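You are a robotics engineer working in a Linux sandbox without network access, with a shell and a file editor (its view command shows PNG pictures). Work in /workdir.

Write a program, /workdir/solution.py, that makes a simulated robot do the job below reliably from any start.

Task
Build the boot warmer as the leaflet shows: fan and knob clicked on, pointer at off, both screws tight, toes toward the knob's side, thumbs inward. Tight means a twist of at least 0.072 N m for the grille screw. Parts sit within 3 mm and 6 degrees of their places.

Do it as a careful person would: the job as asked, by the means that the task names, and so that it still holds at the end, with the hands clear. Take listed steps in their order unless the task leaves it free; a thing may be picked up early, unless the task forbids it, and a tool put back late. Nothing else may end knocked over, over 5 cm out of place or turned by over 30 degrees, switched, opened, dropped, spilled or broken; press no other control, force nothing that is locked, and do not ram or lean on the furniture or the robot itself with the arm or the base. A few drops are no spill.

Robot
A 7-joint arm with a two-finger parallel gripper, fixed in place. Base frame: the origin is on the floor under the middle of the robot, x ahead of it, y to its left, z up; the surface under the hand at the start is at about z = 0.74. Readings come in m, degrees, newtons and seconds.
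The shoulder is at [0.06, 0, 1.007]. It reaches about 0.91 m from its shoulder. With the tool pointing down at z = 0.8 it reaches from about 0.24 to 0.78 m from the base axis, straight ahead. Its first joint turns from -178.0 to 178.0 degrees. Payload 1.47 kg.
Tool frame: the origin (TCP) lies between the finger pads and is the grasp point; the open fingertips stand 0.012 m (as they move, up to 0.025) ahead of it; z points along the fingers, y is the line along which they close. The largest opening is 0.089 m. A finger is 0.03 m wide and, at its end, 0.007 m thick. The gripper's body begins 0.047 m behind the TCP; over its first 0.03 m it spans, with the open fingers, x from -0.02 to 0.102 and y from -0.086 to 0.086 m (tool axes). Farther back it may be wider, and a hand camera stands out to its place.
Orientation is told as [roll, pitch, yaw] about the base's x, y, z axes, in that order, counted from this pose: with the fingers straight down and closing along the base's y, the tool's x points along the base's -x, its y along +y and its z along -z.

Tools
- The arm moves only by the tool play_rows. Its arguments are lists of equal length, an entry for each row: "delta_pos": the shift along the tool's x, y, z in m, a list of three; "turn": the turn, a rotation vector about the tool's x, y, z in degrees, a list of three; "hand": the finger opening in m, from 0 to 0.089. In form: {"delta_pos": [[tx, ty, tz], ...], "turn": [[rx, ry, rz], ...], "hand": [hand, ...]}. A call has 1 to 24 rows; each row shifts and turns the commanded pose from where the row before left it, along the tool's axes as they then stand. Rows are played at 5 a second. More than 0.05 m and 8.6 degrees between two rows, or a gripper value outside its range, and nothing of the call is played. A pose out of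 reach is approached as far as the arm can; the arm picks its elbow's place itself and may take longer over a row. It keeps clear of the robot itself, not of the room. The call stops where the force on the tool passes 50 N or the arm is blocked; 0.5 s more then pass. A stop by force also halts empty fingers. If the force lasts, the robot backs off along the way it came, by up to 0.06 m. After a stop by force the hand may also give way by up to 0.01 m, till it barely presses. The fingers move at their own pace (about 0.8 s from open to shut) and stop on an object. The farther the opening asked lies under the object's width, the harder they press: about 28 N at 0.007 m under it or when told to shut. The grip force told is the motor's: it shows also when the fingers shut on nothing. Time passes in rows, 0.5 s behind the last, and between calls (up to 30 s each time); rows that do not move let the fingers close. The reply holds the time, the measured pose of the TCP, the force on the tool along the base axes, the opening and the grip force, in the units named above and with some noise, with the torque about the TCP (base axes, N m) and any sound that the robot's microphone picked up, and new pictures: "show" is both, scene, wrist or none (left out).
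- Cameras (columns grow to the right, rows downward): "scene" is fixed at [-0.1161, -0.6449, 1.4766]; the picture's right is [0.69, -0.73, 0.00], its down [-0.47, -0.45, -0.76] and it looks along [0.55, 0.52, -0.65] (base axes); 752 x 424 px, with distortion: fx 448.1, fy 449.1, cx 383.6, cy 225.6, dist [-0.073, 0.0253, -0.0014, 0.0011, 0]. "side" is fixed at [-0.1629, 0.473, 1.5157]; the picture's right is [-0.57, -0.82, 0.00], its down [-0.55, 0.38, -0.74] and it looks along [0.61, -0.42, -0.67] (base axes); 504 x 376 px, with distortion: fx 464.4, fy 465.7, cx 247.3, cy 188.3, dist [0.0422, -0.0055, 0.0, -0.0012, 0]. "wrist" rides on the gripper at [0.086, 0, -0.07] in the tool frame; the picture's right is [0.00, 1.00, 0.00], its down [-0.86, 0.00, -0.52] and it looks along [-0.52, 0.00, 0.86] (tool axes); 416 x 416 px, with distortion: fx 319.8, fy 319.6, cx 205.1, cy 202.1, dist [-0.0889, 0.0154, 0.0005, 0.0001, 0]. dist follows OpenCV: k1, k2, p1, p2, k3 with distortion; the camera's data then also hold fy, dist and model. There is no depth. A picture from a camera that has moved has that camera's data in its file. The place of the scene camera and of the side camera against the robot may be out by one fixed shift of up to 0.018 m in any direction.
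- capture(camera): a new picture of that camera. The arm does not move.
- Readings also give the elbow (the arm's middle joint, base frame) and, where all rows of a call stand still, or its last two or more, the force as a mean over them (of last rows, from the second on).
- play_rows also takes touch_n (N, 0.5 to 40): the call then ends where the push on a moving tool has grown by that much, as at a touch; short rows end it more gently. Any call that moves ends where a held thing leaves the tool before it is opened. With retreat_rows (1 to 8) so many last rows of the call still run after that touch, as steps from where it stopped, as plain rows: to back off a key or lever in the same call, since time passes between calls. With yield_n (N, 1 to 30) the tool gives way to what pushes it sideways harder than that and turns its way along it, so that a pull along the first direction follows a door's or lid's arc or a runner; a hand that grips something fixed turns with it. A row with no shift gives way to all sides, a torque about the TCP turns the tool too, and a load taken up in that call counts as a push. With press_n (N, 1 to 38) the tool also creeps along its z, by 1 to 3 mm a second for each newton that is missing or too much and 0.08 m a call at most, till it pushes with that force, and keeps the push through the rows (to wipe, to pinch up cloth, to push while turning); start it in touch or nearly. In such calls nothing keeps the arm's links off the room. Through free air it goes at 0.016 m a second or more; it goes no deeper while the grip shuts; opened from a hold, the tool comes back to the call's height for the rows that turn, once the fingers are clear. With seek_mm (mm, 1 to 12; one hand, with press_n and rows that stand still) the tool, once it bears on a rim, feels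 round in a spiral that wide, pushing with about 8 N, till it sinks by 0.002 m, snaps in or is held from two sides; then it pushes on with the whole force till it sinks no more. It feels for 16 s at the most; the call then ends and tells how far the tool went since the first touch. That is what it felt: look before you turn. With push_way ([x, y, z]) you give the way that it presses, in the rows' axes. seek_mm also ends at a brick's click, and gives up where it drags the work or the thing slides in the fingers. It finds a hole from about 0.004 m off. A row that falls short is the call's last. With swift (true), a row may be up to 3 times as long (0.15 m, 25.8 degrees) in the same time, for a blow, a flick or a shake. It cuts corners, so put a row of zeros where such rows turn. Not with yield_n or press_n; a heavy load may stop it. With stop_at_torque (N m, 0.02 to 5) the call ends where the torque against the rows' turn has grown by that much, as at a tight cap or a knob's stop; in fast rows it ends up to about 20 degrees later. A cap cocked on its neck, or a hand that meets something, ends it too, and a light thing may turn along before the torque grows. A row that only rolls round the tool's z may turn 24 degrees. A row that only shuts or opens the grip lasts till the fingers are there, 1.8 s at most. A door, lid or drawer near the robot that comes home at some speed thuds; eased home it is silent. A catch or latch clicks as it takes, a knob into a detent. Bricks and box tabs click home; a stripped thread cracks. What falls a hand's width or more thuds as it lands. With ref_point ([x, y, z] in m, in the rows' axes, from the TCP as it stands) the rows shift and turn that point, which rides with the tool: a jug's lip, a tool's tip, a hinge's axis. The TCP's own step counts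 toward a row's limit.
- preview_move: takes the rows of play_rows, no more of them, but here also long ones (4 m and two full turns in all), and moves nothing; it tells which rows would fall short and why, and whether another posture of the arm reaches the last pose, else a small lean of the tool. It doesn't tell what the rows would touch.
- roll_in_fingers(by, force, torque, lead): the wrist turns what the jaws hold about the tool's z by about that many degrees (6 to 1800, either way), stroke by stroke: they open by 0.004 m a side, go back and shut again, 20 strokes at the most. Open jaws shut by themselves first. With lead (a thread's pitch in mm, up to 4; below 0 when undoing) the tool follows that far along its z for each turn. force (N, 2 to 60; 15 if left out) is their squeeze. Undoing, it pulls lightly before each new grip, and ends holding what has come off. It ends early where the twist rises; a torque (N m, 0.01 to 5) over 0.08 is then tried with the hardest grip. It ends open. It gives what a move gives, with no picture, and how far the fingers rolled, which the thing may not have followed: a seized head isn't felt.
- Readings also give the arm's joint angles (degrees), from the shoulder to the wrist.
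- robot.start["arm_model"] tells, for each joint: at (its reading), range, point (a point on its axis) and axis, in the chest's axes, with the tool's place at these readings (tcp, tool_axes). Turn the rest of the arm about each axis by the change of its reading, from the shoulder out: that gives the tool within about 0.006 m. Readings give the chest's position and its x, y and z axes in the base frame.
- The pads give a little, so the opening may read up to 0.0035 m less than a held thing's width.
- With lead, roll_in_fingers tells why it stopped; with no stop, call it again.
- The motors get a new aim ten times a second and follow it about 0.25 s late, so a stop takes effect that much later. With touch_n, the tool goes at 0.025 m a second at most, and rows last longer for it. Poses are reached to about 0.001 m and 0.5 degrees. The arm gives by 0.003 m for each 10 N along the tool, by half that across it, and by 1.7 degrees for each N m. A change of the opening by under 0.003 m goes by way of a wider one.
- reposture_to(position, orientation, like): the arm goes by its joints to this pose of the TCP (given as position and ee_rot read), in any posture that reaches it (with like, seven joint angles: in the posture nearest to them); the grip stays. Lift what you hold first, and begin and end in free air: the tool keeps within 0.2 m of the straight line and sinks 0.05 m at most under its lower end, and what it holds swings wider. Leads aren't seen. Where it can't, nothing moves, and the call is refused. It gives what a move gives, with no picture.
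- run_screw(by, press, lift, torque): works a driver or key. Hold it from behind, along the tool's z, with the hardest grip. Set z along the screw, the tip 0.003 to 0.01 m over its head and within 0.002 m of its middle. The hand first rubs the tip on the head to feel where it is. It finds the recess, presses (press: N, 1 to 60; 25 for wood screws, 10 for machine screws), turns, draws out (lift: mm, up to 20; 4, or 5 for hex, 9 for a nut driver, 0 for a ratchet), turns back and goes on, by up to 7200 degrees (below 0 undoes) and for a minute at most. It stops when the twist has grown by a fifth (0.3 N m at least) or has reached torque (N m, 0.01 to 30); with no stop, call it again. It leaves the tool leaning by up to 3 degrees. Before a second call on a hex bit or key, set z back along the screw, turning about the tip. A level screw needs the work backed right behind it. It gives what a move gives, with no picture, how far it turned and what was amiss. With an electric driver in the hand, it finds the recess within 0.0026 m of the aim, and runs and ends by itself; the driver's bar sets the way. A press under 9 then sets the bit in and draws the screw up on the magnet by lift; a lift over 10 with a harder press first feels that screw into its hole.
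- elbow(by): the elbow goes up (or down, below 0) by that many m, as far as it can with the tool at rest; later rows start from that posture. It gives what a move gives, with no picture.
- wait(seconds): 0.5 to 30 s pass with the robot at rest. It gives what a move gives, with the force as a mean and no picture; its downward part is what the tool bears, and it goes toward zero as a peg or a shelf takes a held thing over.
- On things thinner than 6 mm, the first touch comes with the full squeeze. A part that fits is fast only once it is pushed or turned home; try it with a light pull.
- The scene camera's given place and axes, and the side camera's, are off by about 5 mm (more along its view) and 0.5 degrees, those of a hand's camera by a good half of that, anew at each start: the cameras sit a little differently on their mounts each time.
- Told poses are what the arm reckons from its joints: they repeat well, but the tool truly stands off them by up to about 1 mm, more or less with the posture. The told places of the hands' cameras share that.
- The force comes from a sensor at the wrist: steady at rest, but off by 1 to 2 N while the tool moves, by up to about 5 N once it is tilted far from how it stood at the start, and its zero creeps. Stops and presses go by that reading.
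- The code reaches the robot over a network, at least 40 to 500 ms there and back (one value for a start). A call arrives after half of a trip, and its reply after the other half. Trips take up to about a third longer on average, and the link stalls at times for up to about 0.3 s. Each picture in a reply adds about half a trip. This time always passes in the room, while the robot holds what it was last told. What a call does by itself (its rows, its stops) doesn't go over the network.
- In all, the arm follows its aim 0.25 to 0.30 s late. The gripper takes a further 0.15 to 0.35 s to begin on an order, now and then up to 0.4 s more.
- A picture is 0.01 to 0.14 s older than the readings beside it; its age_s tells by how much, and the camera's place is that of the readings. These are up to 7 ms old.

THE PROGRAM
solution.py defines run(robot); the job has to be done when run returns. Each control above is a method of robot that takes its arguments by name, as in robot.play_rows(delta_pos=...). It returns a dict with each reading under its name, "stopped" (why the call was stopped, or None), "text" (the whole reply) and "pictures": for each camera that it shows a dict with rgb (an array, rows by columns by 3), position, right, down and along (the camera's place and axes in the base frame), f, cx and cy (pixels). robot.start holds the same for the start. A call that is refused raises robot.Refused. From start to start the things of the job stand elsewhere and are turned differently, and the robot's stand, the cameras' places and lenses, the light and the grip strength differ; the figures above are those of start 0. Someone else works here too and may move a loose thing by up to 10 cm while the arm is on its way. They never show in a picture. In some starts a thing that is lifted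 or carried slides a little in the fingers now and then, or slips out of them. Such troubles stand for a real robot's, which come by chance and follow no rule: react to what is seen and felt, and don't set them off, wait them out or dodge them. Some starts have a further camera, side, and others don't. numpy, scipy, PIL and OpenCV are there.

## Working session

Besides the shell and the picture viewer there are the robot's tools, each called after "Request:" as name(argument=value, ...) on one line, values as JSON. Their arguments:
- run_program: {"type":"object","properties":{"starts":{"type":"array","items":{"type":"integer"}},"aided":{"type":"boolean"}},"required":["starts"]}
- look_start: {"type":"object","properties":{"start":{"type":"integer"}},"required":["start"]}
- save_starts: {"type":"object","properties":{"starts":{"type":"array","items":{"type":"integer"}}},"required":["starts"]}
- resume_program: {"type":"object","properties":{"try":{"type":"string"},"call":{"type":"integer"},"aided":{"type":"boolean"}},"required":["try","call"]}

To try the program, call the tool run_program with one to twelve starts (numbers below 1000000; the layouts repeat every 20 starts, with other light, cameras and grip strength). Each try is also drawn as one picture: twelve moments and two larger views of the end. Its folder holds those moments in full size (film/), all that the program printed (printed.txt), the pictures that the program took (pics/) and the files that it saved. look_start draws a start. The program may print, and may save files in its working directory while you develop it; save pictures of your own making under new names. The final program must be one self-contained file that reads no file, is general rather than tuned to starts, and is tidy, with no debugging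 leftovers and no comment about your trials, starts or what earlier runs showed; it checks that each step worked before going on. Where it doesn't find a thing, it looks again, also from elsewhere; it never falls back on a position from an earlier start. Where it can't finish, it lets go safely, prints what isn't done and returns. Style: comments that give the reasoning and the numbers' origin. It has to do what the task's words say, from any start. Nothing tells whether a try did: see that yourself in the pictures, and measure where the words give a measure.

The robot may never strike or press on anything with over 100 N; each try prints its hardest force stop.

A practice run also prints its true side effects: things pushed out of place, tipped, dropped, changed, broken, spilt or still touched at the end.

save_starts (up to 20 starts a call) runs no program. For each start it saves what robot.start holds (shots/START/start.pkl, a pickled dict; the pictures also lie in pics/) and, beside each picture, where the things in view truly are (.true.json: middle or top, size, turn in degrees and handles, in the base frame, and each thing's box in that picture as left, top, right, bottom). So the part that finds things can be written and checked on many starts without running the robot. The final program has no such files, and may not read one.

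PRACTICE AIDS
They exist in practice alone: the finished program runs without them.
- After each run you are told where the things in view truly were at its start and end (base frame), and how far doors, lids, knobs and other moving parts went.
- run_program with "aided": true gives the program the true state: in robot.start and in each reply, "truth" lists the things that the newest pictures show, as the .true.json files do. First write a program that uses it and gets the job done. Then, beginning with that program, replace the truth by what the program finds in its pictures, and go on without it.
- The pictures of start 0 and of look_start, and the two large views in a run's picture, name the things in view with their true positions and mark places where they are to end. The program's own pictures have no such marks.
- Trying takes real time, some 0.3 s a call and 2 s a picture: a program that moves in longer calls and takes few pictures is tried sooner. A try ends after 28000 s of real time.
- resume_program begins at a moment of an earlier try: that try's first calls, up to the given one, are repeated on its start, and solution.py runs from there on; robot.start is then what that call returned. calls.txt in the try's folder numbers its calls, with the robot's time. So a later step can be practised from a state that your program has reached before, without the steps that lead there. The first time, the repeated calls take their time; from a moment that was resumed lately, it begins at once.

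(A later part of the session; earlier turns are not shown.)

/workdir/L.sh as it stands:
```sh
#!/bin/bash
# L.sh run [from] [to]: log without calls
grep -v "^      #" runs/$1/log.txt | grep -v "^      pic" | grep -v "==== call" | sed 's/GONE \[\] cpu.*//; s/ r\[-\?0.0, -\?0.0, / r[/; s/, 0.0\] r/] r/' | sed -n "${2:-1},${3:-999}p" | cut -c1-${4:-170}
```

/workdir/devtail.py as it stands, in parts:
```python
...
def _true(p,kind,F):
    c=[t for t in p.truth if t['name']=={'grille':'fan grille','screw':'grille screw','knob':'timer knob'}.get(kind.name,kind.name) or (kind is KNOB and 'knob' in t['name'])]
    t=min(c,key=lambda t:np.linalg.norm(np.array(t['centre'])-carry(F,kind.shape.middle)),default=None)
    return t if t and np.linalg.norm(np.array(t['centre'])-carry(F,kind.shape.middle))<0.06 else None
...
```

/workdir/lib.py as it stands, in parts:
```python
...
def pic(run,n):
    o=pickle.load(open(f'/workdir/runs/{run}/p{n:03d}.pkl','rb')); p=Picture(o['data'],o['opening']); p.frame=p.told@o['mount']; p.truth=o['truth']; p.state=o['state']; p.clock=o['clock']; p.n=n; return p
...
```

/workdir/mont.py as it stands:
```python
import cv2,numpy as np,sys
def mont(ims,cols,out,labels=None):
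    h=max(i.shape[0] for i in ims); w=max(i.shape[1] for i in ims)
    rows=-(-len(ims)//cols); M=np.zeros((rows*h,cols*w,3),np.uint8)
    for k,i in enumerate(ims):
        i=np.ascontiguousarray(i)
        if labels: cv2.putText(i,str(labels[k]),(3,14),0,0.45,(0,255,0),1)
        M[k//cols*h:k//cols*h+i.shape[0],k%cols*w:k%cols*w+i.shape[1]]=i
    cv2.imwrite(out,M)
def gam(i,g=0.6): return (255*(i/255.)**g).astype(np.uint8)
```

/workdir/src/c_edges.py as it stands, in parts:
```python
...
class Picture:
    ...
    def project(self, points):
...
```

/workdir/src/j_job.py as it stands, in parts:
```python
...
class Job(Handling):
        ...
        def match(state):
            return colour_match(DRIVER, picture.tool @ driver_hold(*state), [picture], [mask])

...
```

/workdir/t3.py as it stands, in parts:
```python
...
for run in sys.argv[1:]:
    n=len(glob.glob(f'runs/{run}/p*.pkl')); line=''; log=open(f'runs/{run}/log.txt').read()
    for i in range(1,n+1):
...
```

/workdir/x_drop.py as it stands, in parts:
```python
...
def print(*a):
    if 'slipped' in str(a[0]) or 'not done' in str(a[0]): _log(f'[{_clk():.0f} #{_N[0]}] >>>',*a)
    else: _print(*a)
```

```bash
cd /workdir && ./L.sh 035_start25 1 400 200 | grep -v "^   base\|true-held\|hold same" | head -230
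```

```text
   search all () ['boot nozzle 0.93 (501.5,212.6,740.0;-180.0)', 'boot nozzle 0.85 (675.0,-116.7,740.0;-165.8)', 'glove nozzle 0.83 (578.8,-489.9,740.0;-23.1)', 'glove nozzle 0.81 (542.1,-633.5,740.0;
   mount [-2.19  0.17  4.86] [-0.18 -0.08 -0.03] missing []
[71] take fan wheel (341.0,-505.0,740.0;28.6) cost 1.0 w 16 gap 6.0 tilt 0 skew 0.0 tips [0.0, 0.0, 13.0] short 0
   review ['knob 0.87 0.9mm 2d', 'fan wheel 0.74 1.1mm 0d', 'wooden block 0.76 1.0mm 0d'] 
   review ['knob 0.85 0.1mm 1d', 'fan wheel 0.73 0.1mm 0d', 'wooden block 0.65 0.2mm 0d'] 
   DROPPED fan wheel
[116 #69] >>> setback: the fan wheel slipped out of the fingers
[116] recover
[116] look_around
   review ['filter pad 0.73 1.6mm 1d', 'grille 0.85 0.6mm 0d'] 
   review ['screwdriver 0.68 0.6mm 1d'] 
   search ['fan wheel'] (False,) [] cpu 0.3
   search ['fan wheel'] (True,) ['fan wheel 0.54 (269.9,-246.1,762.3;84.2) FALLEN'] cpu 3.6
[126] clear_way
[126] shift
[126 #76] >>> setback: no way was found to take the fan wheel
[126] recover
[126] clear_way
[126] shift
[126 #76] >>> setback: no way was found to take the fan wheel
[126] recover
[126] clear_way
[126] shift
[126 #76] >>> setback: no way was found to take the fan wheel
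[126 #76] >>> FAILED fan wheel
[126] recover
[126] take filter pad (568.0,-298.0,740.0;2.3) cost 2.9 w 58 gap 6.0 tilt 0 skew 0.0 tips [-0.0, -0.0, 9.5] short 0
   review ['glove nozzle 0.85 3.0mm 1d', 'filter pad 0.87 1.1mm 1d', 'grille 0.80 0.2mm 0d', 'screw 0.59 2.3mm 0d', 'screw 0.54 4.4mm 0d'] 
   review ['glove nozzle 0.88 0.5mm 1d', 'filter pad 0.88 0.0mm 0d', 'grille 0.82 0.0mm 0d', 'screw 0.57 2.5mm 0d', 'screw 0.47 2.6mm 0d'] 
   DROPPED filter pad
[157 #91] >>> setback: the filter pad slipped out of the fingers
[157] recover
[157] look_around
   review ['boot nozzle 0.87 0.2mm 0d'] 
   review ['boot nozzle 0.87 0.4mm 0d', 'screwdriver 0.65 0.4mm 0d'] 
   search ['filter pad'] (False,) ['filter pad 0.81 (542.3,-292.5,740.0;82.0)'] cpu 0.1
   search [] (True,) [] cpu 0.0
[168] take filter pad (542.3,-292.5,740.0;82.0) cost 2.7 w 58 gap 6.0 tilt 0 skew 0.0 tips [0.0, 0.0, 9.5] short 0
   review ['grille 0.81 0.6mm 0d', 'screw 0.66 2.4mm 0d', 'filter pad 0.93 1.1mm 1d'] 
   review ['grille 0.77 0.4mm 0d', 'screw 0.54 0.4mm 0d', 'filter pad 0.88 0.6mm 0d'] 
   enter True at -3.0 [[0.2, 0.5], [0.2, -0.5], [-0.4, 0.4]] [0.1, -0.3]
   press True left -0.3 short 0
   sitting filter pad 0.0 pics 1 p33 cpu 0.1 ([1.0, -0.6, 0.0], 0, 180)
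[210 #127] >>> fitted filter pad
[210] take grille (460.0,-312.4,740.0;83.5) cost 1.7 w 8 gap 6.0 tilt 0 skew 0.0 tips [0.0, -0.0, 15.5] short 0
   review ['grille 0.87 0.4mm 0d', 'wooden block 0.71 0.1mm 0d'] 
   review ['grille 0.84 0.2mm 0d', 'wooden block 0.66 0.1mm 0d'] 
   DROPPED grille
[233 #143] >>> setback: the grille slipped out of the fingers
[233] recover
[233] look_around
   review ['boot nozzle 0.87 0.4mm 0d'] 
   review ['boot nozzle 0.90 0.2mm 0d', 'screwdriver 0.67 0.3mm 0d'] 
   search ['grille'] (False,) ['grille 0.68 (458.9,-317.8,740.0;171.6)'] cpu 0.2
   search [] (True,) [] cpu 0.0
[242] take grille (458.9,-317.8,740.0;171.6) cost 1.7 w 8 gap 6.0 tilt 0 skew 0.0 tips [0.0, -0.0, 15.5] short 0
   review ['scent pod 0.82 0.2mm 1d', 'grille 0.52 4.1mm 2d'] 
   review ['grille 0.46 0.3mm 0d'] 
[257 #158] >>> setback: a move fell short (stopped in row 3: the force on the tool changed by as much as was asked; the commanded pose now lies on the row's line, as far along as the tool got)
[257] recover
[259] take grille (461.4,-314.2,740.0;169.3) cost 1.8 w 8 gap 6.0 tilt 0 skew 0.0 tips [-0.0, -0.0, 15.5] short 0
   review ['glove nozzle 0.86 1.0mm 0d', 'grille 0.44 0.4mm 3d'] 
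   review ['glove nozzle 0.85 0.6mm 1d', 'knob 0.93 2.2mm 3d', 'grille 0.61 4.9mm 0d'] 
[272 #167] >>> setback: a move fell short (stopped in row 3: the force on the tool changed by as much as was asked; the commanded pose now lies on the row's line, as far along as the tool got)
[272] recover
[273] take grille (460.6,-318.7,740.0;172.2) cost 3.2 w 8 gap 6.0 tilt 0 skew 0.0 tips [-0.0, -0.0, 15.5] short 0
   review ['scent pod 0.84 0.6mm 0d', 'grille 0.51 4.9mm 3d'] 
   review ['grille 0.46 0.3mm 0d'] 
[287 #176] >>> setback: a move fell short (stopped in row 3: the force on the tool changed by as much as was asked; the commanded pose now lies on the row's line, as far along as the tool got)
[287 #176] >>> FAILED grille
[287] recover
[289] take screw (621.2,-381.9,740.0;0.0) cost 0.6 w 9 gap 6.0 tilt 0 skew 0.0 tips [0.0, 3.0, 13.5] short 0
   review ['screw 0.59 1.3mm 0d'] 
   review ['screw 0.68 0.5mm 0d'] 
   DROPPED screw
[312 #192] >>> setback: the screw slipped out of the fingers
[312] recover
[312] look_around
   review ['boot nozzle 0.85 0.3mm 1d'] 
   review ['boot nozzle 0.88 0.3mm 0d'] 
   search ['screw'] (False,) ['screw 0.62 (582.6,-309.8,740.0;0.0)'] cpu 0.2
   search [] (True,) [] cpu 0.0
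[322] take screw (582.6,-309.8,740.0;0.0) cost 0.6 w 9 gap 6.0 tilt 0 skew 0.0 tips [0.0, 3.0, 13.5] short 0
   review ['grille 0.42 2.7mm 1d', 'screw 0.41 4.8mm 0d'] 
   review [] GONE ['screw'] cpu 0.1
[334] look_around
   review ['glove nozzle 0.80 2.3mm 2d', 'screw 0.55 5.4mm 0d'] 
   review ['grille 0.50 0.7mm 2d'] 
   search ['screw'] (False,) ['screw 0.44 (583.4,-312.4,740.0;0.0)'] cpu 0.1
   search [] (True,) [] cpu 0.0
[346 #213] >>> setback: the screw was not where it had been
[346] recover
[346] take screw (583.4,-312.4,740.0;0.0) cost 0.6 w 9 gap 6.0 tilt 0 skew 0.0 tips [-1.5, 2.6, 13.5] short 0
   review ['grille 0.44 1.4mm 1d', 'screw 0.54 2.8mm 0d'] 
   review ['screw 0.51 0.4mm 0d'] 
[365 #223] >>> setback: the fingers did not close on the screw as they should
[365] recover
[366] take screw (583.6,-315.5,740.0;0.0) cost 0.6 w 9 gap 6.0 tilt 0 skew 0.0 tips [-2.6, 1.5, 13.5] short 0
   review ['screw 0.57 2.8mm 0d'] 
   review ['screw 0.57 0.5mm 0d'] 
[381 #234] >>> setback: the fingers did not close on the screw as they should
[381 #234] >>> FAILED screw
[381] recover
[382] take screw (585.9,-313.5,740.0;0.0) cost 0.6 w 9 gap 6.0 tilt 0 skew 0.0 tips [0.0, -3.0, 13.5] short 0
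   review ['grille 0.43 1.0mm 2d', 'screw 0.53 6.3mm 0d'] 
   review ['screw 0.48 0.2mm 0d'] 
[398 #245] >>> setback: the fingers did not close on the screw as they should
[398] recover
[400] take screw (579.6,-312.6,740.0;0.0) cost 0.6 w 9 gap 6.0 tilt 0 skew 0.0 tips [1.5, -2.6, 13.5] short 0
   review ['grille 0.45 1.3mm 2d', 'screw 0.49 1.9mm 0d'] 
   review ['screw 0.51 5.6mm 0d'] 
[414 #256] >>> setback: the fingers did not close on the screw as they should
[414] recover
[416] take screw (582.2,-315.4,740.0;0.0) cost 0.6 w 9 gap 6.0 tilt 0 skew 0.0 tips [2.6, -1.5, 13.5] short 0
   review ['screw 0.67 2.5mm 0d'] 
   review ['screw 0.58 0.7mm 0d'] 
[431 #267] >>> setback: the fingers did not close on the screw as they should
[431] recover
[432] take screw (584.5,-313.7,740.0;0.0) cost 0.6 w 9 gap 6.0 tilt 0 skew 0.0 tips [3.0, -0.0, 13.5] short 0
   review ['screw 0.62 3.1mm 0d'] 
   review ['screw 0.54 0.9mm 0d'] 
[447 #278] >>> setback: the fingers did not close on the screw as they should
[447 #278] >>> FAILED screw
[447] recover
[448] take screwdriver (376.1,-89.8,753.3;-87.5) cost 0.0 w 33 gap 6.0 tilt 6 skew 0.0 tips [8.4, -0.9, -49.5] short 0
   review ['screwdriver 0.72 0.9mm 0d'] 
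   review ['screwdriver 0.71 0.3mm 0d'] 
   DROPPED screwdriver
[471 #294] >>> setback: the screwdriver slipped out of the fingers
[471] recover
[471] look_around
   review ['glove tube 0.61 0.9mm 7d'] 
   review ['scent pod 0.76 0.6mm 0d'] 
   search ['screwdriver'] (False,) ['screwdriver 0.61 (311.9,-51.8,753.3;-126.9)'] cpu 0.2
   search [] (True,) [] cpu 0.0
[482] take screwdriver (311.9,-51.8,753.3;-126.9) cost 0.0 w 33 gap 6.0 tilt 0 skew 0.0 tips [10.0, 0.0, -49.4] short 0
   review ['scent pod 0.85 1.0mm 1d', 'screwdriver 0.76 1.4mm 1d'] 
   review ['scent pod 0.86 0.4mm 1d', 'screwdriver 0.74 0.4mm 0d'] 
   driver lean -2.0 G 24 cpu 0.3
   driver lean -2.0 G 24 cpu 0.2
   review ['screwdriver 0.76 4.6mm 1d'] 
[553] take knob (429.4,-536.9,740.0;49.7) cost 1.2 w 32 gap 6.0 tilt 0 skew 0.0 tips [0.0, 0.0, 5.5] short 0
   review ['glove nozzle 0.85 1.6mm 2d', 'glove nozzle 0.82 1.8mm 1d', 'knob 0.92 2.2mm 1d', 'wooden block 0.73 0.5mm 0d'] 
   review ['glove nozzle 0.85 0.3mm 1d', 'knob 0.91 0.1mm 0d', 'wooden block 0.69 0.2mm 0d'] 
   DROPPED knob
[579 #369] >>> setback: the knob slipped out of the fingers
[579] recover
[579] look_around
   review ['wooden block 0.73 0.3mm 0d', 'grille 0.63 2.0mm 0d', 'screw 0.45 5.5mm 0d'] 
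   review ['glove nozzle 0.80 1.4mm 0d', 'scent pod 0.67 1.3mm 1d', 'wooden block 0.68 0.7mm 0d', 'grille 0.54 2.1mm 0d', 'screw 0.43 0.8mm 0d'] 
   search ['knob'] (False,) ['knob 0.79 (523.7,-444.2,740.0;39.8)'] cpu 0.2
   search [] (True,) [] cpu 0.0
[591] take knob (523.7,-444.2,740.0;39.8) cost 1.2 w 32 gap 6.0 tilt 0 skew 0.0 tips [0.0, 0.0, 5.5] short 0
   review ['glove nozzle 0.79 1.1mm 1d', 'wooden block 0.58 0.5mm 0d', 'grille 0.46 2.6mm 1d', 'knob 0.76 0.4mm 3d'] 
   review ['glove nozzle 0.74 0.1mm 1d', 'knob 0.73 0.1mm 180d'] 
[599 #382] >>> setback: the knob needs another grasp
[599] recover
[601] take knob (523.3,-444.0,740.0;-143.2) cost 1.2 w 32 gap 6.0 tilt 0 skew 0.0 tips [0.0, 0.0, 5.5] short 0
   review ['glove nozzle 0.84 0.4mm 0d', 'wooden block 0.61 0.3mm 0d', 'grille 0.44 1.6mm 0d', 'screw 0.46 3.1mm 0d', 'knob 0.76 0.1mm 6d'] 
   review ['glove nozzle 0.81 0.2mm 1d', 'screw 0.42 0.2mm 0d', 'knob 0.76 0.3mm 12d'] 
   enter True at -1.0 [[0.1, 0.6], [0.1, -0.5], [0.1, 0.7]] [1.1, -0.3]
   press False left 10.9 short 0
   enter True at -1.1 [[0.4, 0.6], [-0.4, -0.4], [0.1, 0.2]] [0.6, -0.2]
   press False left 11.0 short 0
   enter True at -1.2 [[0.4, 0.1], [-0.5, -0.3], [0.4, -0.1]] [-0.1, 0.5]
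   press False left 10.8 short 0
   hold d[-0.5, -0.0, 0.3] r[-0.0, 1.8, -0.0] cpu 0.4
   enter True at -1.2 [[-0.3, 0.8], [0.0, -0.3], [0.1, 0.1]] [0.4, -0.0]
   press False left 10.8 short 0
   enter True at -1.1 [[0.3, 1.0], [0.1, -0.7], [-0.5, 0.1]] [0.4, 0.0]
   press False left 10.9 short 0
   enter True at -1.2 [[0.5, 0.2], [-0.9, 0.5], [0.5, -0.0]] [0.6, -0.3]
   press False left 10.8 short 0
   enter True at -1.1 [[0.3, -0.2], [-0.2, 0.9], [0.3, -0.1]] [0.3, -0.7]
   press False left 10.8 short 0
   hold d[-0.5, -0.0, 0.2] r[-0.0, 1.6, -0.0] cpu 0.4
   enter True at -1.2 [[0.1, 0.8], [0.2, 0.3], [-0.2, -0.4]] [1.2, 0.7]
   press False left 10.9 short 0
   enter True at -1.1 [[0.4, 1.2], [-0.3, -0.2], [0.1, -0.2]] [0.8, -0.4]
   press False left 10.6 short 0
   hold d[-1.5, 0.0, 0.4] r[-0.0, 5.5, -0.0] cpu 0.4
   enter True at -1.3 [[-0.4, 0.4], [0.3, 0.2], [0.5, -0.2]] [0.3, -0.4]
   press False left 10.7 short 0
   enter True at -1.3 [[-0.0, 0.1], [-0.1, 0.1], [-0.1, 0.1]] [0.8, -0.5]
   press False left 10.5 short 0
   hold d[-0.7, -0.0, 0.2] r[-0.0, 2.2, 0.0] cpu 0.4
   enter True at -1.3 [[0.1, 1.0], [-0.5, -0.5], [0.6, -0.0]] [-0.1, 0.2]
   press False left 10.4 short 0
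   enter True at -1.4 [[0.5, -0.2], [0.3, 0.6], [-0.5, 0.3]] [0.2, -0.4]
   press False left 10.6 short 0
[757 #507] >>> setback: the knob did not go in
[757] recover
[758] set_down
[773] take knob (523.5,-443.8,740.0;-136.8) cost 1.2 w 32 gap 6.0 tilt 0 skew 0.0 tips [-0.0, -0.0, 5.5] short 0
   review ['glove nozzle 0.79 0.3mm 2d', 'wooden block 0.65 0.3mm 0d', 'knob 0.63 1.1mm 1d'] 
   review ['glove nozzle 0.73 0.5mm 1d', 'wooden block 0.62 0.5mm 0d', 'knob 0.55 0.6mm 16d'] 
   enter True at -0.8 [[-0.2, 0.5], [0.9, 0.2], [-0.2, -0.4]] [0.6, 0.2]
   press False left 11.3 short 0
   enter True at -1.2 [[0.6, 0.9], [0.5, -0.2], [-0.7, -0.4]] [0.4, 0.4]
   press False left 10.8 short 0
   enter True at -1.2 [[-0.2, -0.1], [0.2, -0.0], [0.2, 0.1]] [0.6, -0.3]
   press False left 10.6 short 0
   hold d[-0.4, 0.0, 0.2] r[-0.0, 1.6, -0.0] cpu 0.0
   enter True at -1.2 [[0.6, -0.3], [0.2, -0.2], [-0.7, 0.6]] [0.5, 0.5]
   press False left 10.9 short 0
   enter True at -1.3 [[0.0, 0.5], [-0.5, -1.1], [0.6, 0.5]] [-0.1, 0.5]
   press False left 11.1 short 0
   enter True at -1.4 [[-0.1, 0.6], [-0.1, 0.1], [0.3, 0.1]] [-0.2, -0.1]
   press False left 11.0 short 0
   enter True at -1.3 [[-0.1, 0.4], [0.0, 0.3], [0.3, 0.2]] [-0.4, -0.1]
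   press False left 10.9 short 0
   enter True at -1.1 [[-0.0, 0.7], [0.4, 0.3], [-0.2, -0.7]] [0.5, 0.2]
   press False left 11.1 short 0
   enter True at -1.1 [[0.9, 0.8], [-0.3, -0.8], [0.2, 0.6]] [-0.1, -0.4]
   press False left 10.9 short 0
   enter True at -1.1 [[0.6, 0.5], [0.0, -1.0], [-0.4, 0.4]] [0.0, 0.1]
   press False left 10.9 short 0
   enter True at -1.1 [[0.4, 0.4], [-0.3, 0.0], [0.2, -0.3]] [1.0, -0.6]
   press False left 10.9 short 0
   enter True at -1.3 [[0.2, -0.1], [0.3, 0.9], [-0.0, -0.9]] [0.6, 0.6]
   press False left 10.7 short 0
   enter True at -1.1 [[-0.4, 0.8], [0.4, -0.7], [-0.1, 0.3]] [0.4, 0.0]
   press False left 11.0 short 0
[931 #645] >>> setback: the knob did not go in
[931 #645] >>> FAILED knob
[931] recover
[932] set_down
[946] take scent pod (329.5,-253.3,740.0;157.2) cost 2.0 w 6 gap 6.0 tilt 0 skew 0.0 tips [0.0, -0.0, 21.0] short 12
   review ['scent pod 0.83 0.8mm 1d'] GONE ['fan wheel'] cpu 0.2
[953] look_around
```

```bash
cd /workdir && cat > t1.py <<'E'
from lib import *
import re
names={'grille':'fan grille','screw':'grille screw','knob':'timer knob'}
for run in sys.argv[1:]:
    L=open(f'runs/{run}/log.txt').read().split('\n'); last=0; ev=[]
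    for i,l in enumerate(L):
        m=re.match(r'\s+picture (\d+)',l)
        if m: last=int(m[1])
        if 'DROPPED' in l:
            res=next((x for x in L[i:] if x.startswith('   search') and '(' in x.split(']',1)[1].split('cpu')[0].replace('(False,)','').replace('(True,)','')),'')
            ev.append((l.split('DROPPED ')[1],last,res))
    for k,n,res in ev:
        out=[]
        for j in (n+2,):
            try: p=pic(run,j)
            except: continue
            out=[(np.round(np.array(t['centre'])*1e3).astype(int).tolist(),t['yaw'],t['tilt']) for t in p.truth if k in t['name'] and not (k=='screw' and 'driver' in t['name']) and not (k=='grille' and 'screw' in t['name'])]
        print(run[-2:],k,n,out,'|',res.split('] (')[-1][:70])
E
python3 t1.py 035_start25 035_start26 035_start29; python3 -c "
from lib import *
p=pic('035_start25',20); print(p.truth[:3])"
```

```text
25 fan wheel 20 [([443, -264, 760], 34.0, 24)] | True,) ['fan wheel 0.54 (269.9,-246.1,762.3;84.2) FALLEN'] cpu 3.6
25 filter pad 25 [([544, -292, 750], -9.0, 176)] | False,) ['filter pad 0.81 (542.3,-292.5,740.0;82.0)'] cpu 0.1
25 grille 36 [([462, -316, 759], -9.0, 7)] | False,) ['grille 0.68 (458.9,-317.8,740.0;171.6)'] cpu 0.2
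25 screw 47 [([581, -311, 750], -104.0, 180)] | False,) ['screw 0.62 (582.6,-309.8,740.0;0.0)'] cpu 0.2
25 screwdriver 68 [] | False,) ['screwdriver 0.61 (311.9,-51.8,753.3;-126.9)'] cpu 0.2
25 knob 80 [] | False,) ['knob 0.79 (523.7,-444.2,740.0;39.8)'] cpu 0.2
25 scent pod 128 [] | False,) ['scent pod 0.87 (310.6,-348.9,740.0;156.5)'] cpu 0.1
25 scent pod 157 [] | True,) ['scent pod 0.52 (387.0,73.8,757.8;21.3) FALLEN'] cpu 1.1
25 boot tube 162 [] | True,) ['boot tube 0.86 (531.3,190.8,760.0;134.9) FALLEN'] cpu 3.0
25 boot tube 177 [] | True,) ['boot tube 0.92 (635.7,83.6,755.0;95.4) FALLEN'] cpu 4.0
25 drip collar 190 [([453, 121, 746], -102.0, 0), ([450, 132, 758], 79.0, 0)] | True,) ['drip collar 0.46 (459.1,156.5,765.0;-11.3) FALLEN'] cpu 1.4
25 boot nozzle 229 [] | False,) ['boot nozzle 0.44 (692.2,-139.9,740.0;22.3)'] cpu 0.3
25 glove tube 241 [([516, 147, 749], 55.0, 90), ([420, 185, 749], 64.0, 90)] | True,) ['glove tube 0.86 (448.2,170.1,749.5;63.7) FALLEN'] cpu 3.3
25 glove tube 256 [([452, 71, 749], -85.0, 90), ([474, -8, 805], 91.0, 180)] | True,) ['glove tube 0.72 (265.4,103.7,754.0;0.3) FALLEN'] cpu 2.4
25 glove nozzle 261 [] | False,) ['glove nozzle 0.49 (735.2,-440.9,740.0;71.8)'] cpu 0.1
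26 fan wheel 20 [([433, -410, 753], -12.0, 174)] | True,) ['fan wheel 0.72 (432.1,-412.7,764.0;-13.0)'] cpu 3.5
26 filter pad 25 [([378, -505, 756], -142.0, 18)] | False,) ['filter pad 0.61 (376.6,-503.5,740.0;42.5)'] cpu 0.1
26 grille 37 [([550, -379, 752], -107.0, 0)] | False,) ['grille 0.91 (550.0,-379.1,740.0;72.8)'] cpu 0.6
26 screw 48 [([309, -318, 750], -177.0, 0)] | True,) ['screw 0.59 (263.5,-90.7,742.4;-38.2) FALLEN'] cpu 1.3
26 screwdriver 60 [] | False,) ['screwdriver 0.66 (383.6,-190.9,753.3;-81.1)'] cpu 0.4
26 knob 65 [] | False,) ['knob 0.47 (537.5,-373.9,740.0;-83.6)'] cpu 0.2
26 scent pod 92 [([309, -124, 758], -67.0, 0), ([409, 34, 758], 145.0, 0)] | False,) ['scent pod 0.86 (408.8,33.9,740.0;145.0)'] cpu 0.1
26 scent pod 106 [([565, -58, 782], 90.0, 0), ([341, 29, 758], -36.0, 0)] | False,) ['scent pod 0.82 (341.3,29.2,740.0;143.7)'] cpu 0.1
26 boot tube 117 [([454, 18, 760], -146.0, 90), ([428, 72, 795], 83.0, 0)] | True,) ['boot tube 0.87 (504.9,39.9,760.0;23.9) FALLEN'] cpu 2.5
26 boot tube 129 [([441, 98, 755], 121.0, 90), ([565, -58, 831], 90.0, 0)] | True,) ['boot tube 0.66 (265.5,-223.1,763.2;-0.1) FALLEN'] cpu 1.7
26 drip collar 134 [([307, 70, 746], 33.0, 0), ([585, 51, 746], 95.0, 0)] | False,) ['drip collar 0.79 (585.3,50.8,740.0;94.9)'] cpu 0.2
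26 boot nozzle 145 [([662, -90, 770], 179.0, 0), ([432, 96, 800], -120.0, 0)] | True,) ['boot nozzle 0.47 (426.9,102.7,813.8;59.5) FALLEN'] cpu 4.0
26 glove tube 159 [([515, 146, 752], 65.0, 90), ([645, -4, 772], 67.0, 0)] | False,) ['glove tube 0.45 (483.2,110.4,740.0;32.1)'] cpu 0.4
26 glove tube 174 [([516, 68, 752], -56.0, 90), ([474, -58, 805], -90.0, 0)] | True,) ['glove tube 0.87 (509.2,99.4,752.5;102.3) FALLEN'] cpu 3.8
26 glove nozzle 184 [([697, -347, 750], -5.0, 99), ([601, -527, 775], -57.0, 0)] | True,) ['glove nozzle 0.84 (695.4,-311.8,755.9;-6.8) FALLEN'] cpu 4.1
29 fan wheel 20 [([383, -196, 752], -81.0, 0)] | False,) ['fan wheel 0.82 (380.6,-196.1,740.0;38.2)'] cpu 0.4
29 filter pad 34 [([443, -257, 748], -100.0, 0)] | False,) ['filter pad 0.91 (441.9,-257.3,740.0;80.1)'] cpu 0.1
29 grille 45 [([588, -243, 752], 67.0, 0)] | False,) ['grille 0.89 (586.9,-243.1,740.0;67.1)'] cpu 0.4
29 screw 56 [([468, -320, 743], -39.0, 81)] | False,) ['screw 0.46 (469.5,-316.6,740.0;0.0)'] cpu 0.1
29 screwdriver 75 [] | False,) ['screwdriver 0.61 (340.2,-75.8,753.3;-85.7)'] cpu 0.4
29 knob 87 [] | False,) ['scent pod 0.55 (420.6,173.5,740.0;120.2)'] cpu 0.1
29 scent pod 148 [([665, 53, 758], -47.0, 0), ([425, 170, 753], 120.0, 125)] | False,) ['scent pod 0.55 (420.6,173.5,740.0;120.2)'] cpu 0.1
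29 boot tube 169 [([511, 193, 755], 77.0, 90), ([532, 266, 795], 18.0, 0)] | False,) ['glove tube 0.46 (464.9,147.1,740.0;-11.0)'] cpu 0.7
29 boot tube 180 [([530, 145, 755], 53.0, 90), ([565, 42, 831], -90.0, 0)] | True,) ['boot tube 0.87 (573.0,110.9,755.0;52.4) FALLEN'] cpu 3.2
29 drip collar 196 [([367, 132, 746], 32.0, 0), ([325, 195, 746], 81.0, 0)] | False,) ['drip collar 0.82 (323.8,194.5,740.0;80.7)'] cpu 0.1
29 drip collar 207 [([307, 132, 746], 83.0, 180), ([564, 42, 801], -90.0, 0)] | False,) ['drip collar 0.58 (305.5,132.0,740.0;82.9)'] cpu 0.2
29 boot nozzle 218 [([331, 445, 773], 65.0, 139), ([689, 285, 770], -119.0, 0)] | False,) ['boot nozzle 0.52 (340.5,442.8,740.0;-105.1)'] cpu 0.2
29 boot nozzle 250 [([331, 444, 773], 69.0, 139), ([820, 192, 766], 77.0, 118)] | False,) ['boot nozzle 0.40 (828.4,185.8,740.0;150.2)'] cpu 0.9
29 glove tube 284 [([446, 154, 749], -128.0, 90), ([595, 179, 749], -63.0, 90)] | True,) ['glove tube 0.90 (623.3,192.9,749.5;116.7) FALLEN'] cpu 2.3
29 glove tube 299 [([468, 104, 752], 121.0, 90), ([474, 43, 805], 90.0, 180)] | False,) ['glove tube 0.40 (483.7,107.8,740.0;10.5)'] cpu 0.2
29 glove nozzle 316 [([572, -488, 750], 165.0, 99), ([657, -431, 775], 44.0, 0)] | True,) ['glove nozzle 0.87 (566.1,-525.9,755.9;162.1) FALLEN'] cpu 4.4
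[{'name': 'filter pad', 'centre': [0.569, -0.297, 0.748], 'size': [0.058, 0.058, 0.016], 'yaw': 1.0, 'tilt': 0, 'foot_top_z': [0.74, 0.756]}, {'name': 'fan grille', 'centre': [0.461, -0.312, 0.752], 'size': [0.066, 0.108, 0.025], 'yaw': -96.0, 'tilt': 0, 'foot_top_z': [0.74, 0.765]}, {'name': 'scent pod', 'centre': [0.331, -0.253, 0.758], 'size': [0.04, 0.03, 0.036], 'yaw': -24.0, 'tilt': 0, 'foot_top_z': [0.74, 0.776]}]
```

```bash
cd /workdir && cat > t2.py <<'E'
from lib import *
def crop(run,n,c,half=45,size=300):
    p=pic(run,n); c=p.project(np.array(c)*1e-3); k=size/2/half
    return cv2.warpAffine(gam(p.rgb,.75)[...,::-1].copy(),np.array([[k,0,size/2-k*c[0]],[0,k,size/2-k*c[1]]]),(size,size),flags=cv2.INTER_CUBIC)
L=[('035_start25',84,(523,-444,750),60),('035_start25',50,(581,-311,750),40),('035_start25',38,(462,-316,759),130),('035_start25',21,(443,-264,760),70),
('035_start26',22,(433,-410,753),50),('035_start26',69,(537,-374,750),60),('035_start29',210,(307,132,746),90),('035_start29',222,(331,445,773),120),('035_start29',252,(820,192,766),70),('035_start29',59,(468,-320,743),40),('035_start29',150,(425,170,753),70),('035_start26',28,(378,-505,756),110)]
mont([crop(*l) for l in L],4,'v/a.png',[l[1] for l in L])
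E
python3 t2.py; grep -n "search" runs/035_start29/log.txt | grep knob | cut -c1-200 | head; ls runs/035_start29 | grep -v "^p\|^at"
```

```text
55:   search all () ['boot nozzle 0.89 (411.2,419.2,740.0;15.9)', 'boot nozzle 0.85 (701.5,275.5,740.0;-119.0)', 'glove nozzle 0.86 (649.6,-435.3,740.0;43.9)', 'glove nozzle 0.83 (505.3,-473.2,740.0;1
575:   search ['knob'] (False,) [] cpu 0.1
576:   search ['knob'] (True,) [] cpu 1.5
581:   search ['knob'] (False,) [] cpu 0.1
582:   search ['knob'] (True,) [] cpu 2.0
628:   search ['knob'] (False,) [] cpu 0.6
629:   search ['knob'] (True,) [] cpu 2.0
673:   search ['knob'] (False,) [] cpu 0.6
674:   search ['knob'] (True,) [] cpu 2.2
722:   search ['knob'] (False,) [] cpu 0.7
calls.txt
film
film.png
log.txt
solution.py
```

View /workdir/v/a.png

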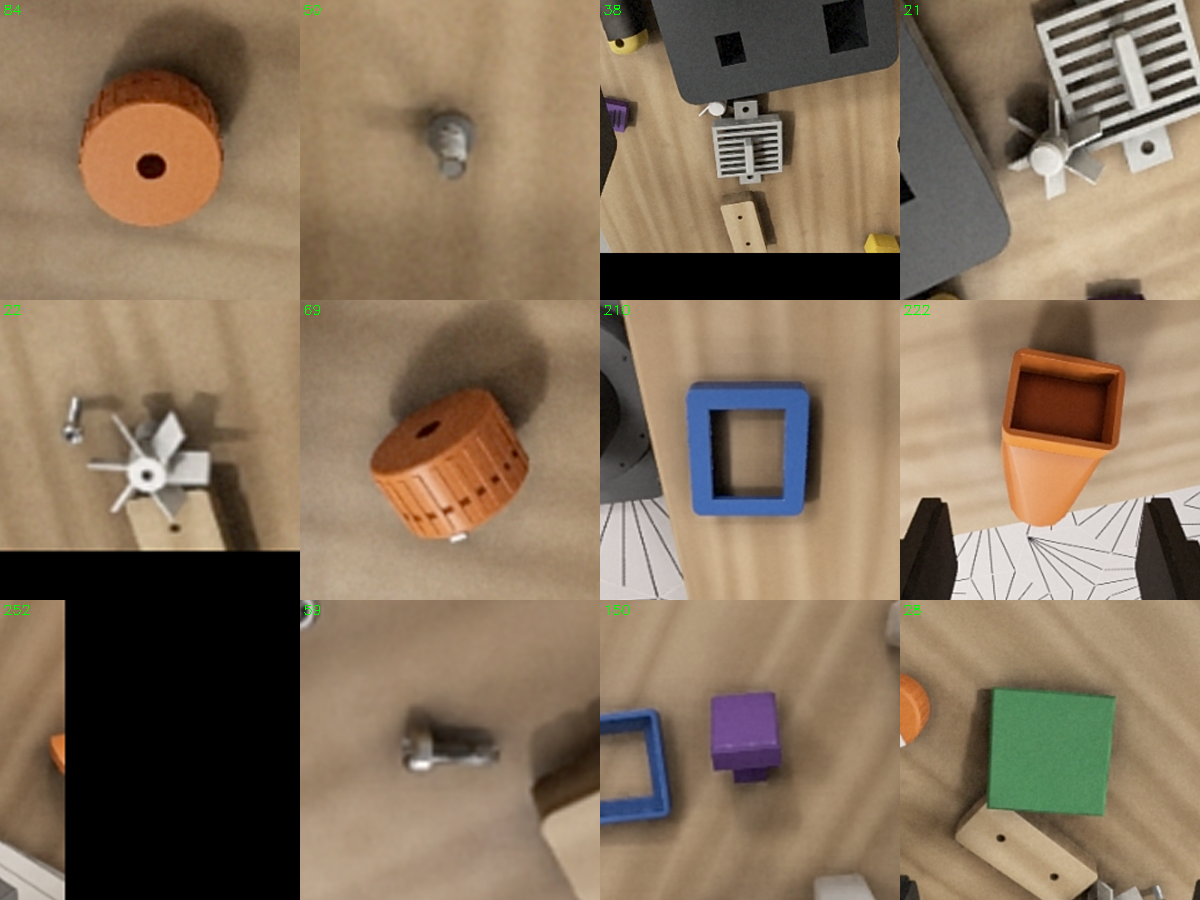

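```bash
cd /workdir && for d in runs/0[23]*; do case $d in *035*) continue;; esac; [ -f $d/log.txt ] || continue; n=$(grep -c "\] take" $d/log.txt); s=$(grep -c "slipped" $d/log.txt); echo -n "$(basename $d):$n/$s "; done; echo; for d in runs/034* runs/03[0-3]* runs/02*; do [ -f $d/log.txt ] || continue; grep -B3 "slipped" $d/log.txt | grep -v "^--" | grep "#\|slipped" | sed "s|^ *|$(basename $d) |" | cut -c1-150; done | head -70
```

```text
020_start0:0/0 021_start0:0/0 022_start0:0/0 024_start0:0/0 025_start0:0/0 026_start0:0/0 027_start0:0/0 028_start0:0/0 029_start11:0/0 029_start15:0/0 029_start4:0/0 029_start7:0/0 030_start0:8/0 030_start11:2/0 030_start15:3/0 030_start4:4/0 031_start0:8/0 031_start11:10/0 031_start15:8/0 031_start4:6/0 032_start1:16/0 032_start2:8/0 032_start3:19/0 032_start5:6/0 033_start3:1/0 034_start21:24/3 034_start25:20/0 034_start26:7/1 034_start28:23/2 
034_start21 #131 play3 T4 t184 p[0.5451, -0.3726, 0.7804] [0.2, 0.0, 110.6] F[-0.1, -0.1, -0.1] Tz0.02 op19.9/0.0 q7 31 
034_start21 #132 play3  t186 p[0.5451, -0.3725, 0.7805] [0.2, 0.0, 110.6] F[-0.2, -0.1, 0.0] Tz0.01 op7.9/27.5 q7 31 
034_start21 #133 play4  t187 p[0.5451, -0.3725, 0.8098] [0.2, 0.0, 110.6] F[0.0, 0.0, -0.3] Tz0.01 op0.0/9.4 q7 31 
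034_start21 [187 #133] >>> setback: the grille slipped out of the fingers
034_start21 #152 play4  t212 p[0.5475, -0.3731, 0.8105] [0.1, -0.2, -70.4] F[0.0, -0.1, -0.4] Tz0.01 op7.9/28.6 q7 -146 
034_start21 #153 play3  t213 p[0.5469, -0.3724, 0.9099] [0.1, -0.1, -70.4] F[0.1, 0.4, -0.7] Tz0.0 op7.9/28.0 q7 -146 
034_start21 #154 repo  t216 p[0.5629, -0.1502, 0.9166] [0.1, -0.1, -141.5] F[1.4, 3.5, 1.1] Tz0.01 op0.0/20.0 q7 -55 ['heard: thud', 'stopped: the hel
034_start21 [216 #154] >>> setback: the grille slipped out of the fingers
034_start21 #541 play4  t1125 p[0.3501, 0.1638, 0.7956] [0.0, 0.0, -168.3] F[0.2, -0.4, -1.9] Tz0.0 op49.9/22.2 q7 17 
034_start21 #542 play3  t1126 p[0.3505, 0.1631, 0.8966] [0.0, 0.0, -168.3] F[0.5, -0.2, -1.9] Tz0.0 op49.9/22.8 q7 18 
034_start21 #543 repo  t1128 p[0.4962, -0.1123, 0.9247] [0.2, -0.4, 93.2] F[-0.1, -1.6, -1.9] Tz0.0 op40.8/0.1 q7 72 ['heard: thud', 'stopped: the hel
034_start21 [1128 #543] >>> setback: the drip collar slipped out of the fingers
034_start26 #505 play2  t1306 p[0.5644, -0.0576, 1.0174] [-0.1, 0.1, -89.9] F[0.0, 0.1, -0.9] Tz0.01 op32.3/22.3 q7 -97 
034_start26 #506 play3 T4 t1310 p[0.565, -0.0578, 0.9563] [0.0, 0.1, -89.9] F[0.1, 0.1, -0.9] Tz0.01 op32.3/21.7 q7 -97 
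034_start26 #507 play2  t1312 p[0.5646, -0.0839, 0.9426] [0.1, -0.1, -89.8] F[0.1, 0.3, 0.1] Tz0.01 op0.0/17.0 q7 -100 ['stopped in row 2: the held th
034_start26 [1312 #507] >>> setback: the screwdriver slipped out of the fingers
034_start28 #289 play3 T4 t716 p[0.5215, -0.0017, 0.7698] [-0.1, 0.1, 101.4] F[-0.3, -0.5, -0.1] Tz0.0 op43.9/0.0 q7 78 
034_start28 #290 play3  t718 p[0.5215, -0.0018, 0.7699] [-0.3, -0.4, 101.4] F[-0.4, -0.6, 0.1] Tz0.0 op32.0/20.4 q7 77 
034_start28 #291 play4  t719 p[0.522, -0.0017, 0.8003] [-0.3, -0.3, 101.4] F[-0.1, -0.5, 0.1] Tz0.0 op23.5/0.4 q7 77 
034_start28 [719 #291] >>> setback: the knob slipped out of the fingers
034_start28 #613 play3  t1187 p[0.8013, 0.1315, 0.9289] [0.0, 25.0, 151.5] F[-0.5, -0.3, 0.1] Tz0.04 op53.0/18.9 q7 50 
034_start28 #614 repo  t1190 p[0.4664, 0.4247, 1.0344] [0.3, 25.4, -91.1] F[-2.3, 1.4, 2.9] Tz-0.07 op43.5/0.0 q7 -60 ['heard: thud', 'stopped: the he
034_start28 [1190 #614] >>> setback: the glove nozzle slipped out of the fingers
```

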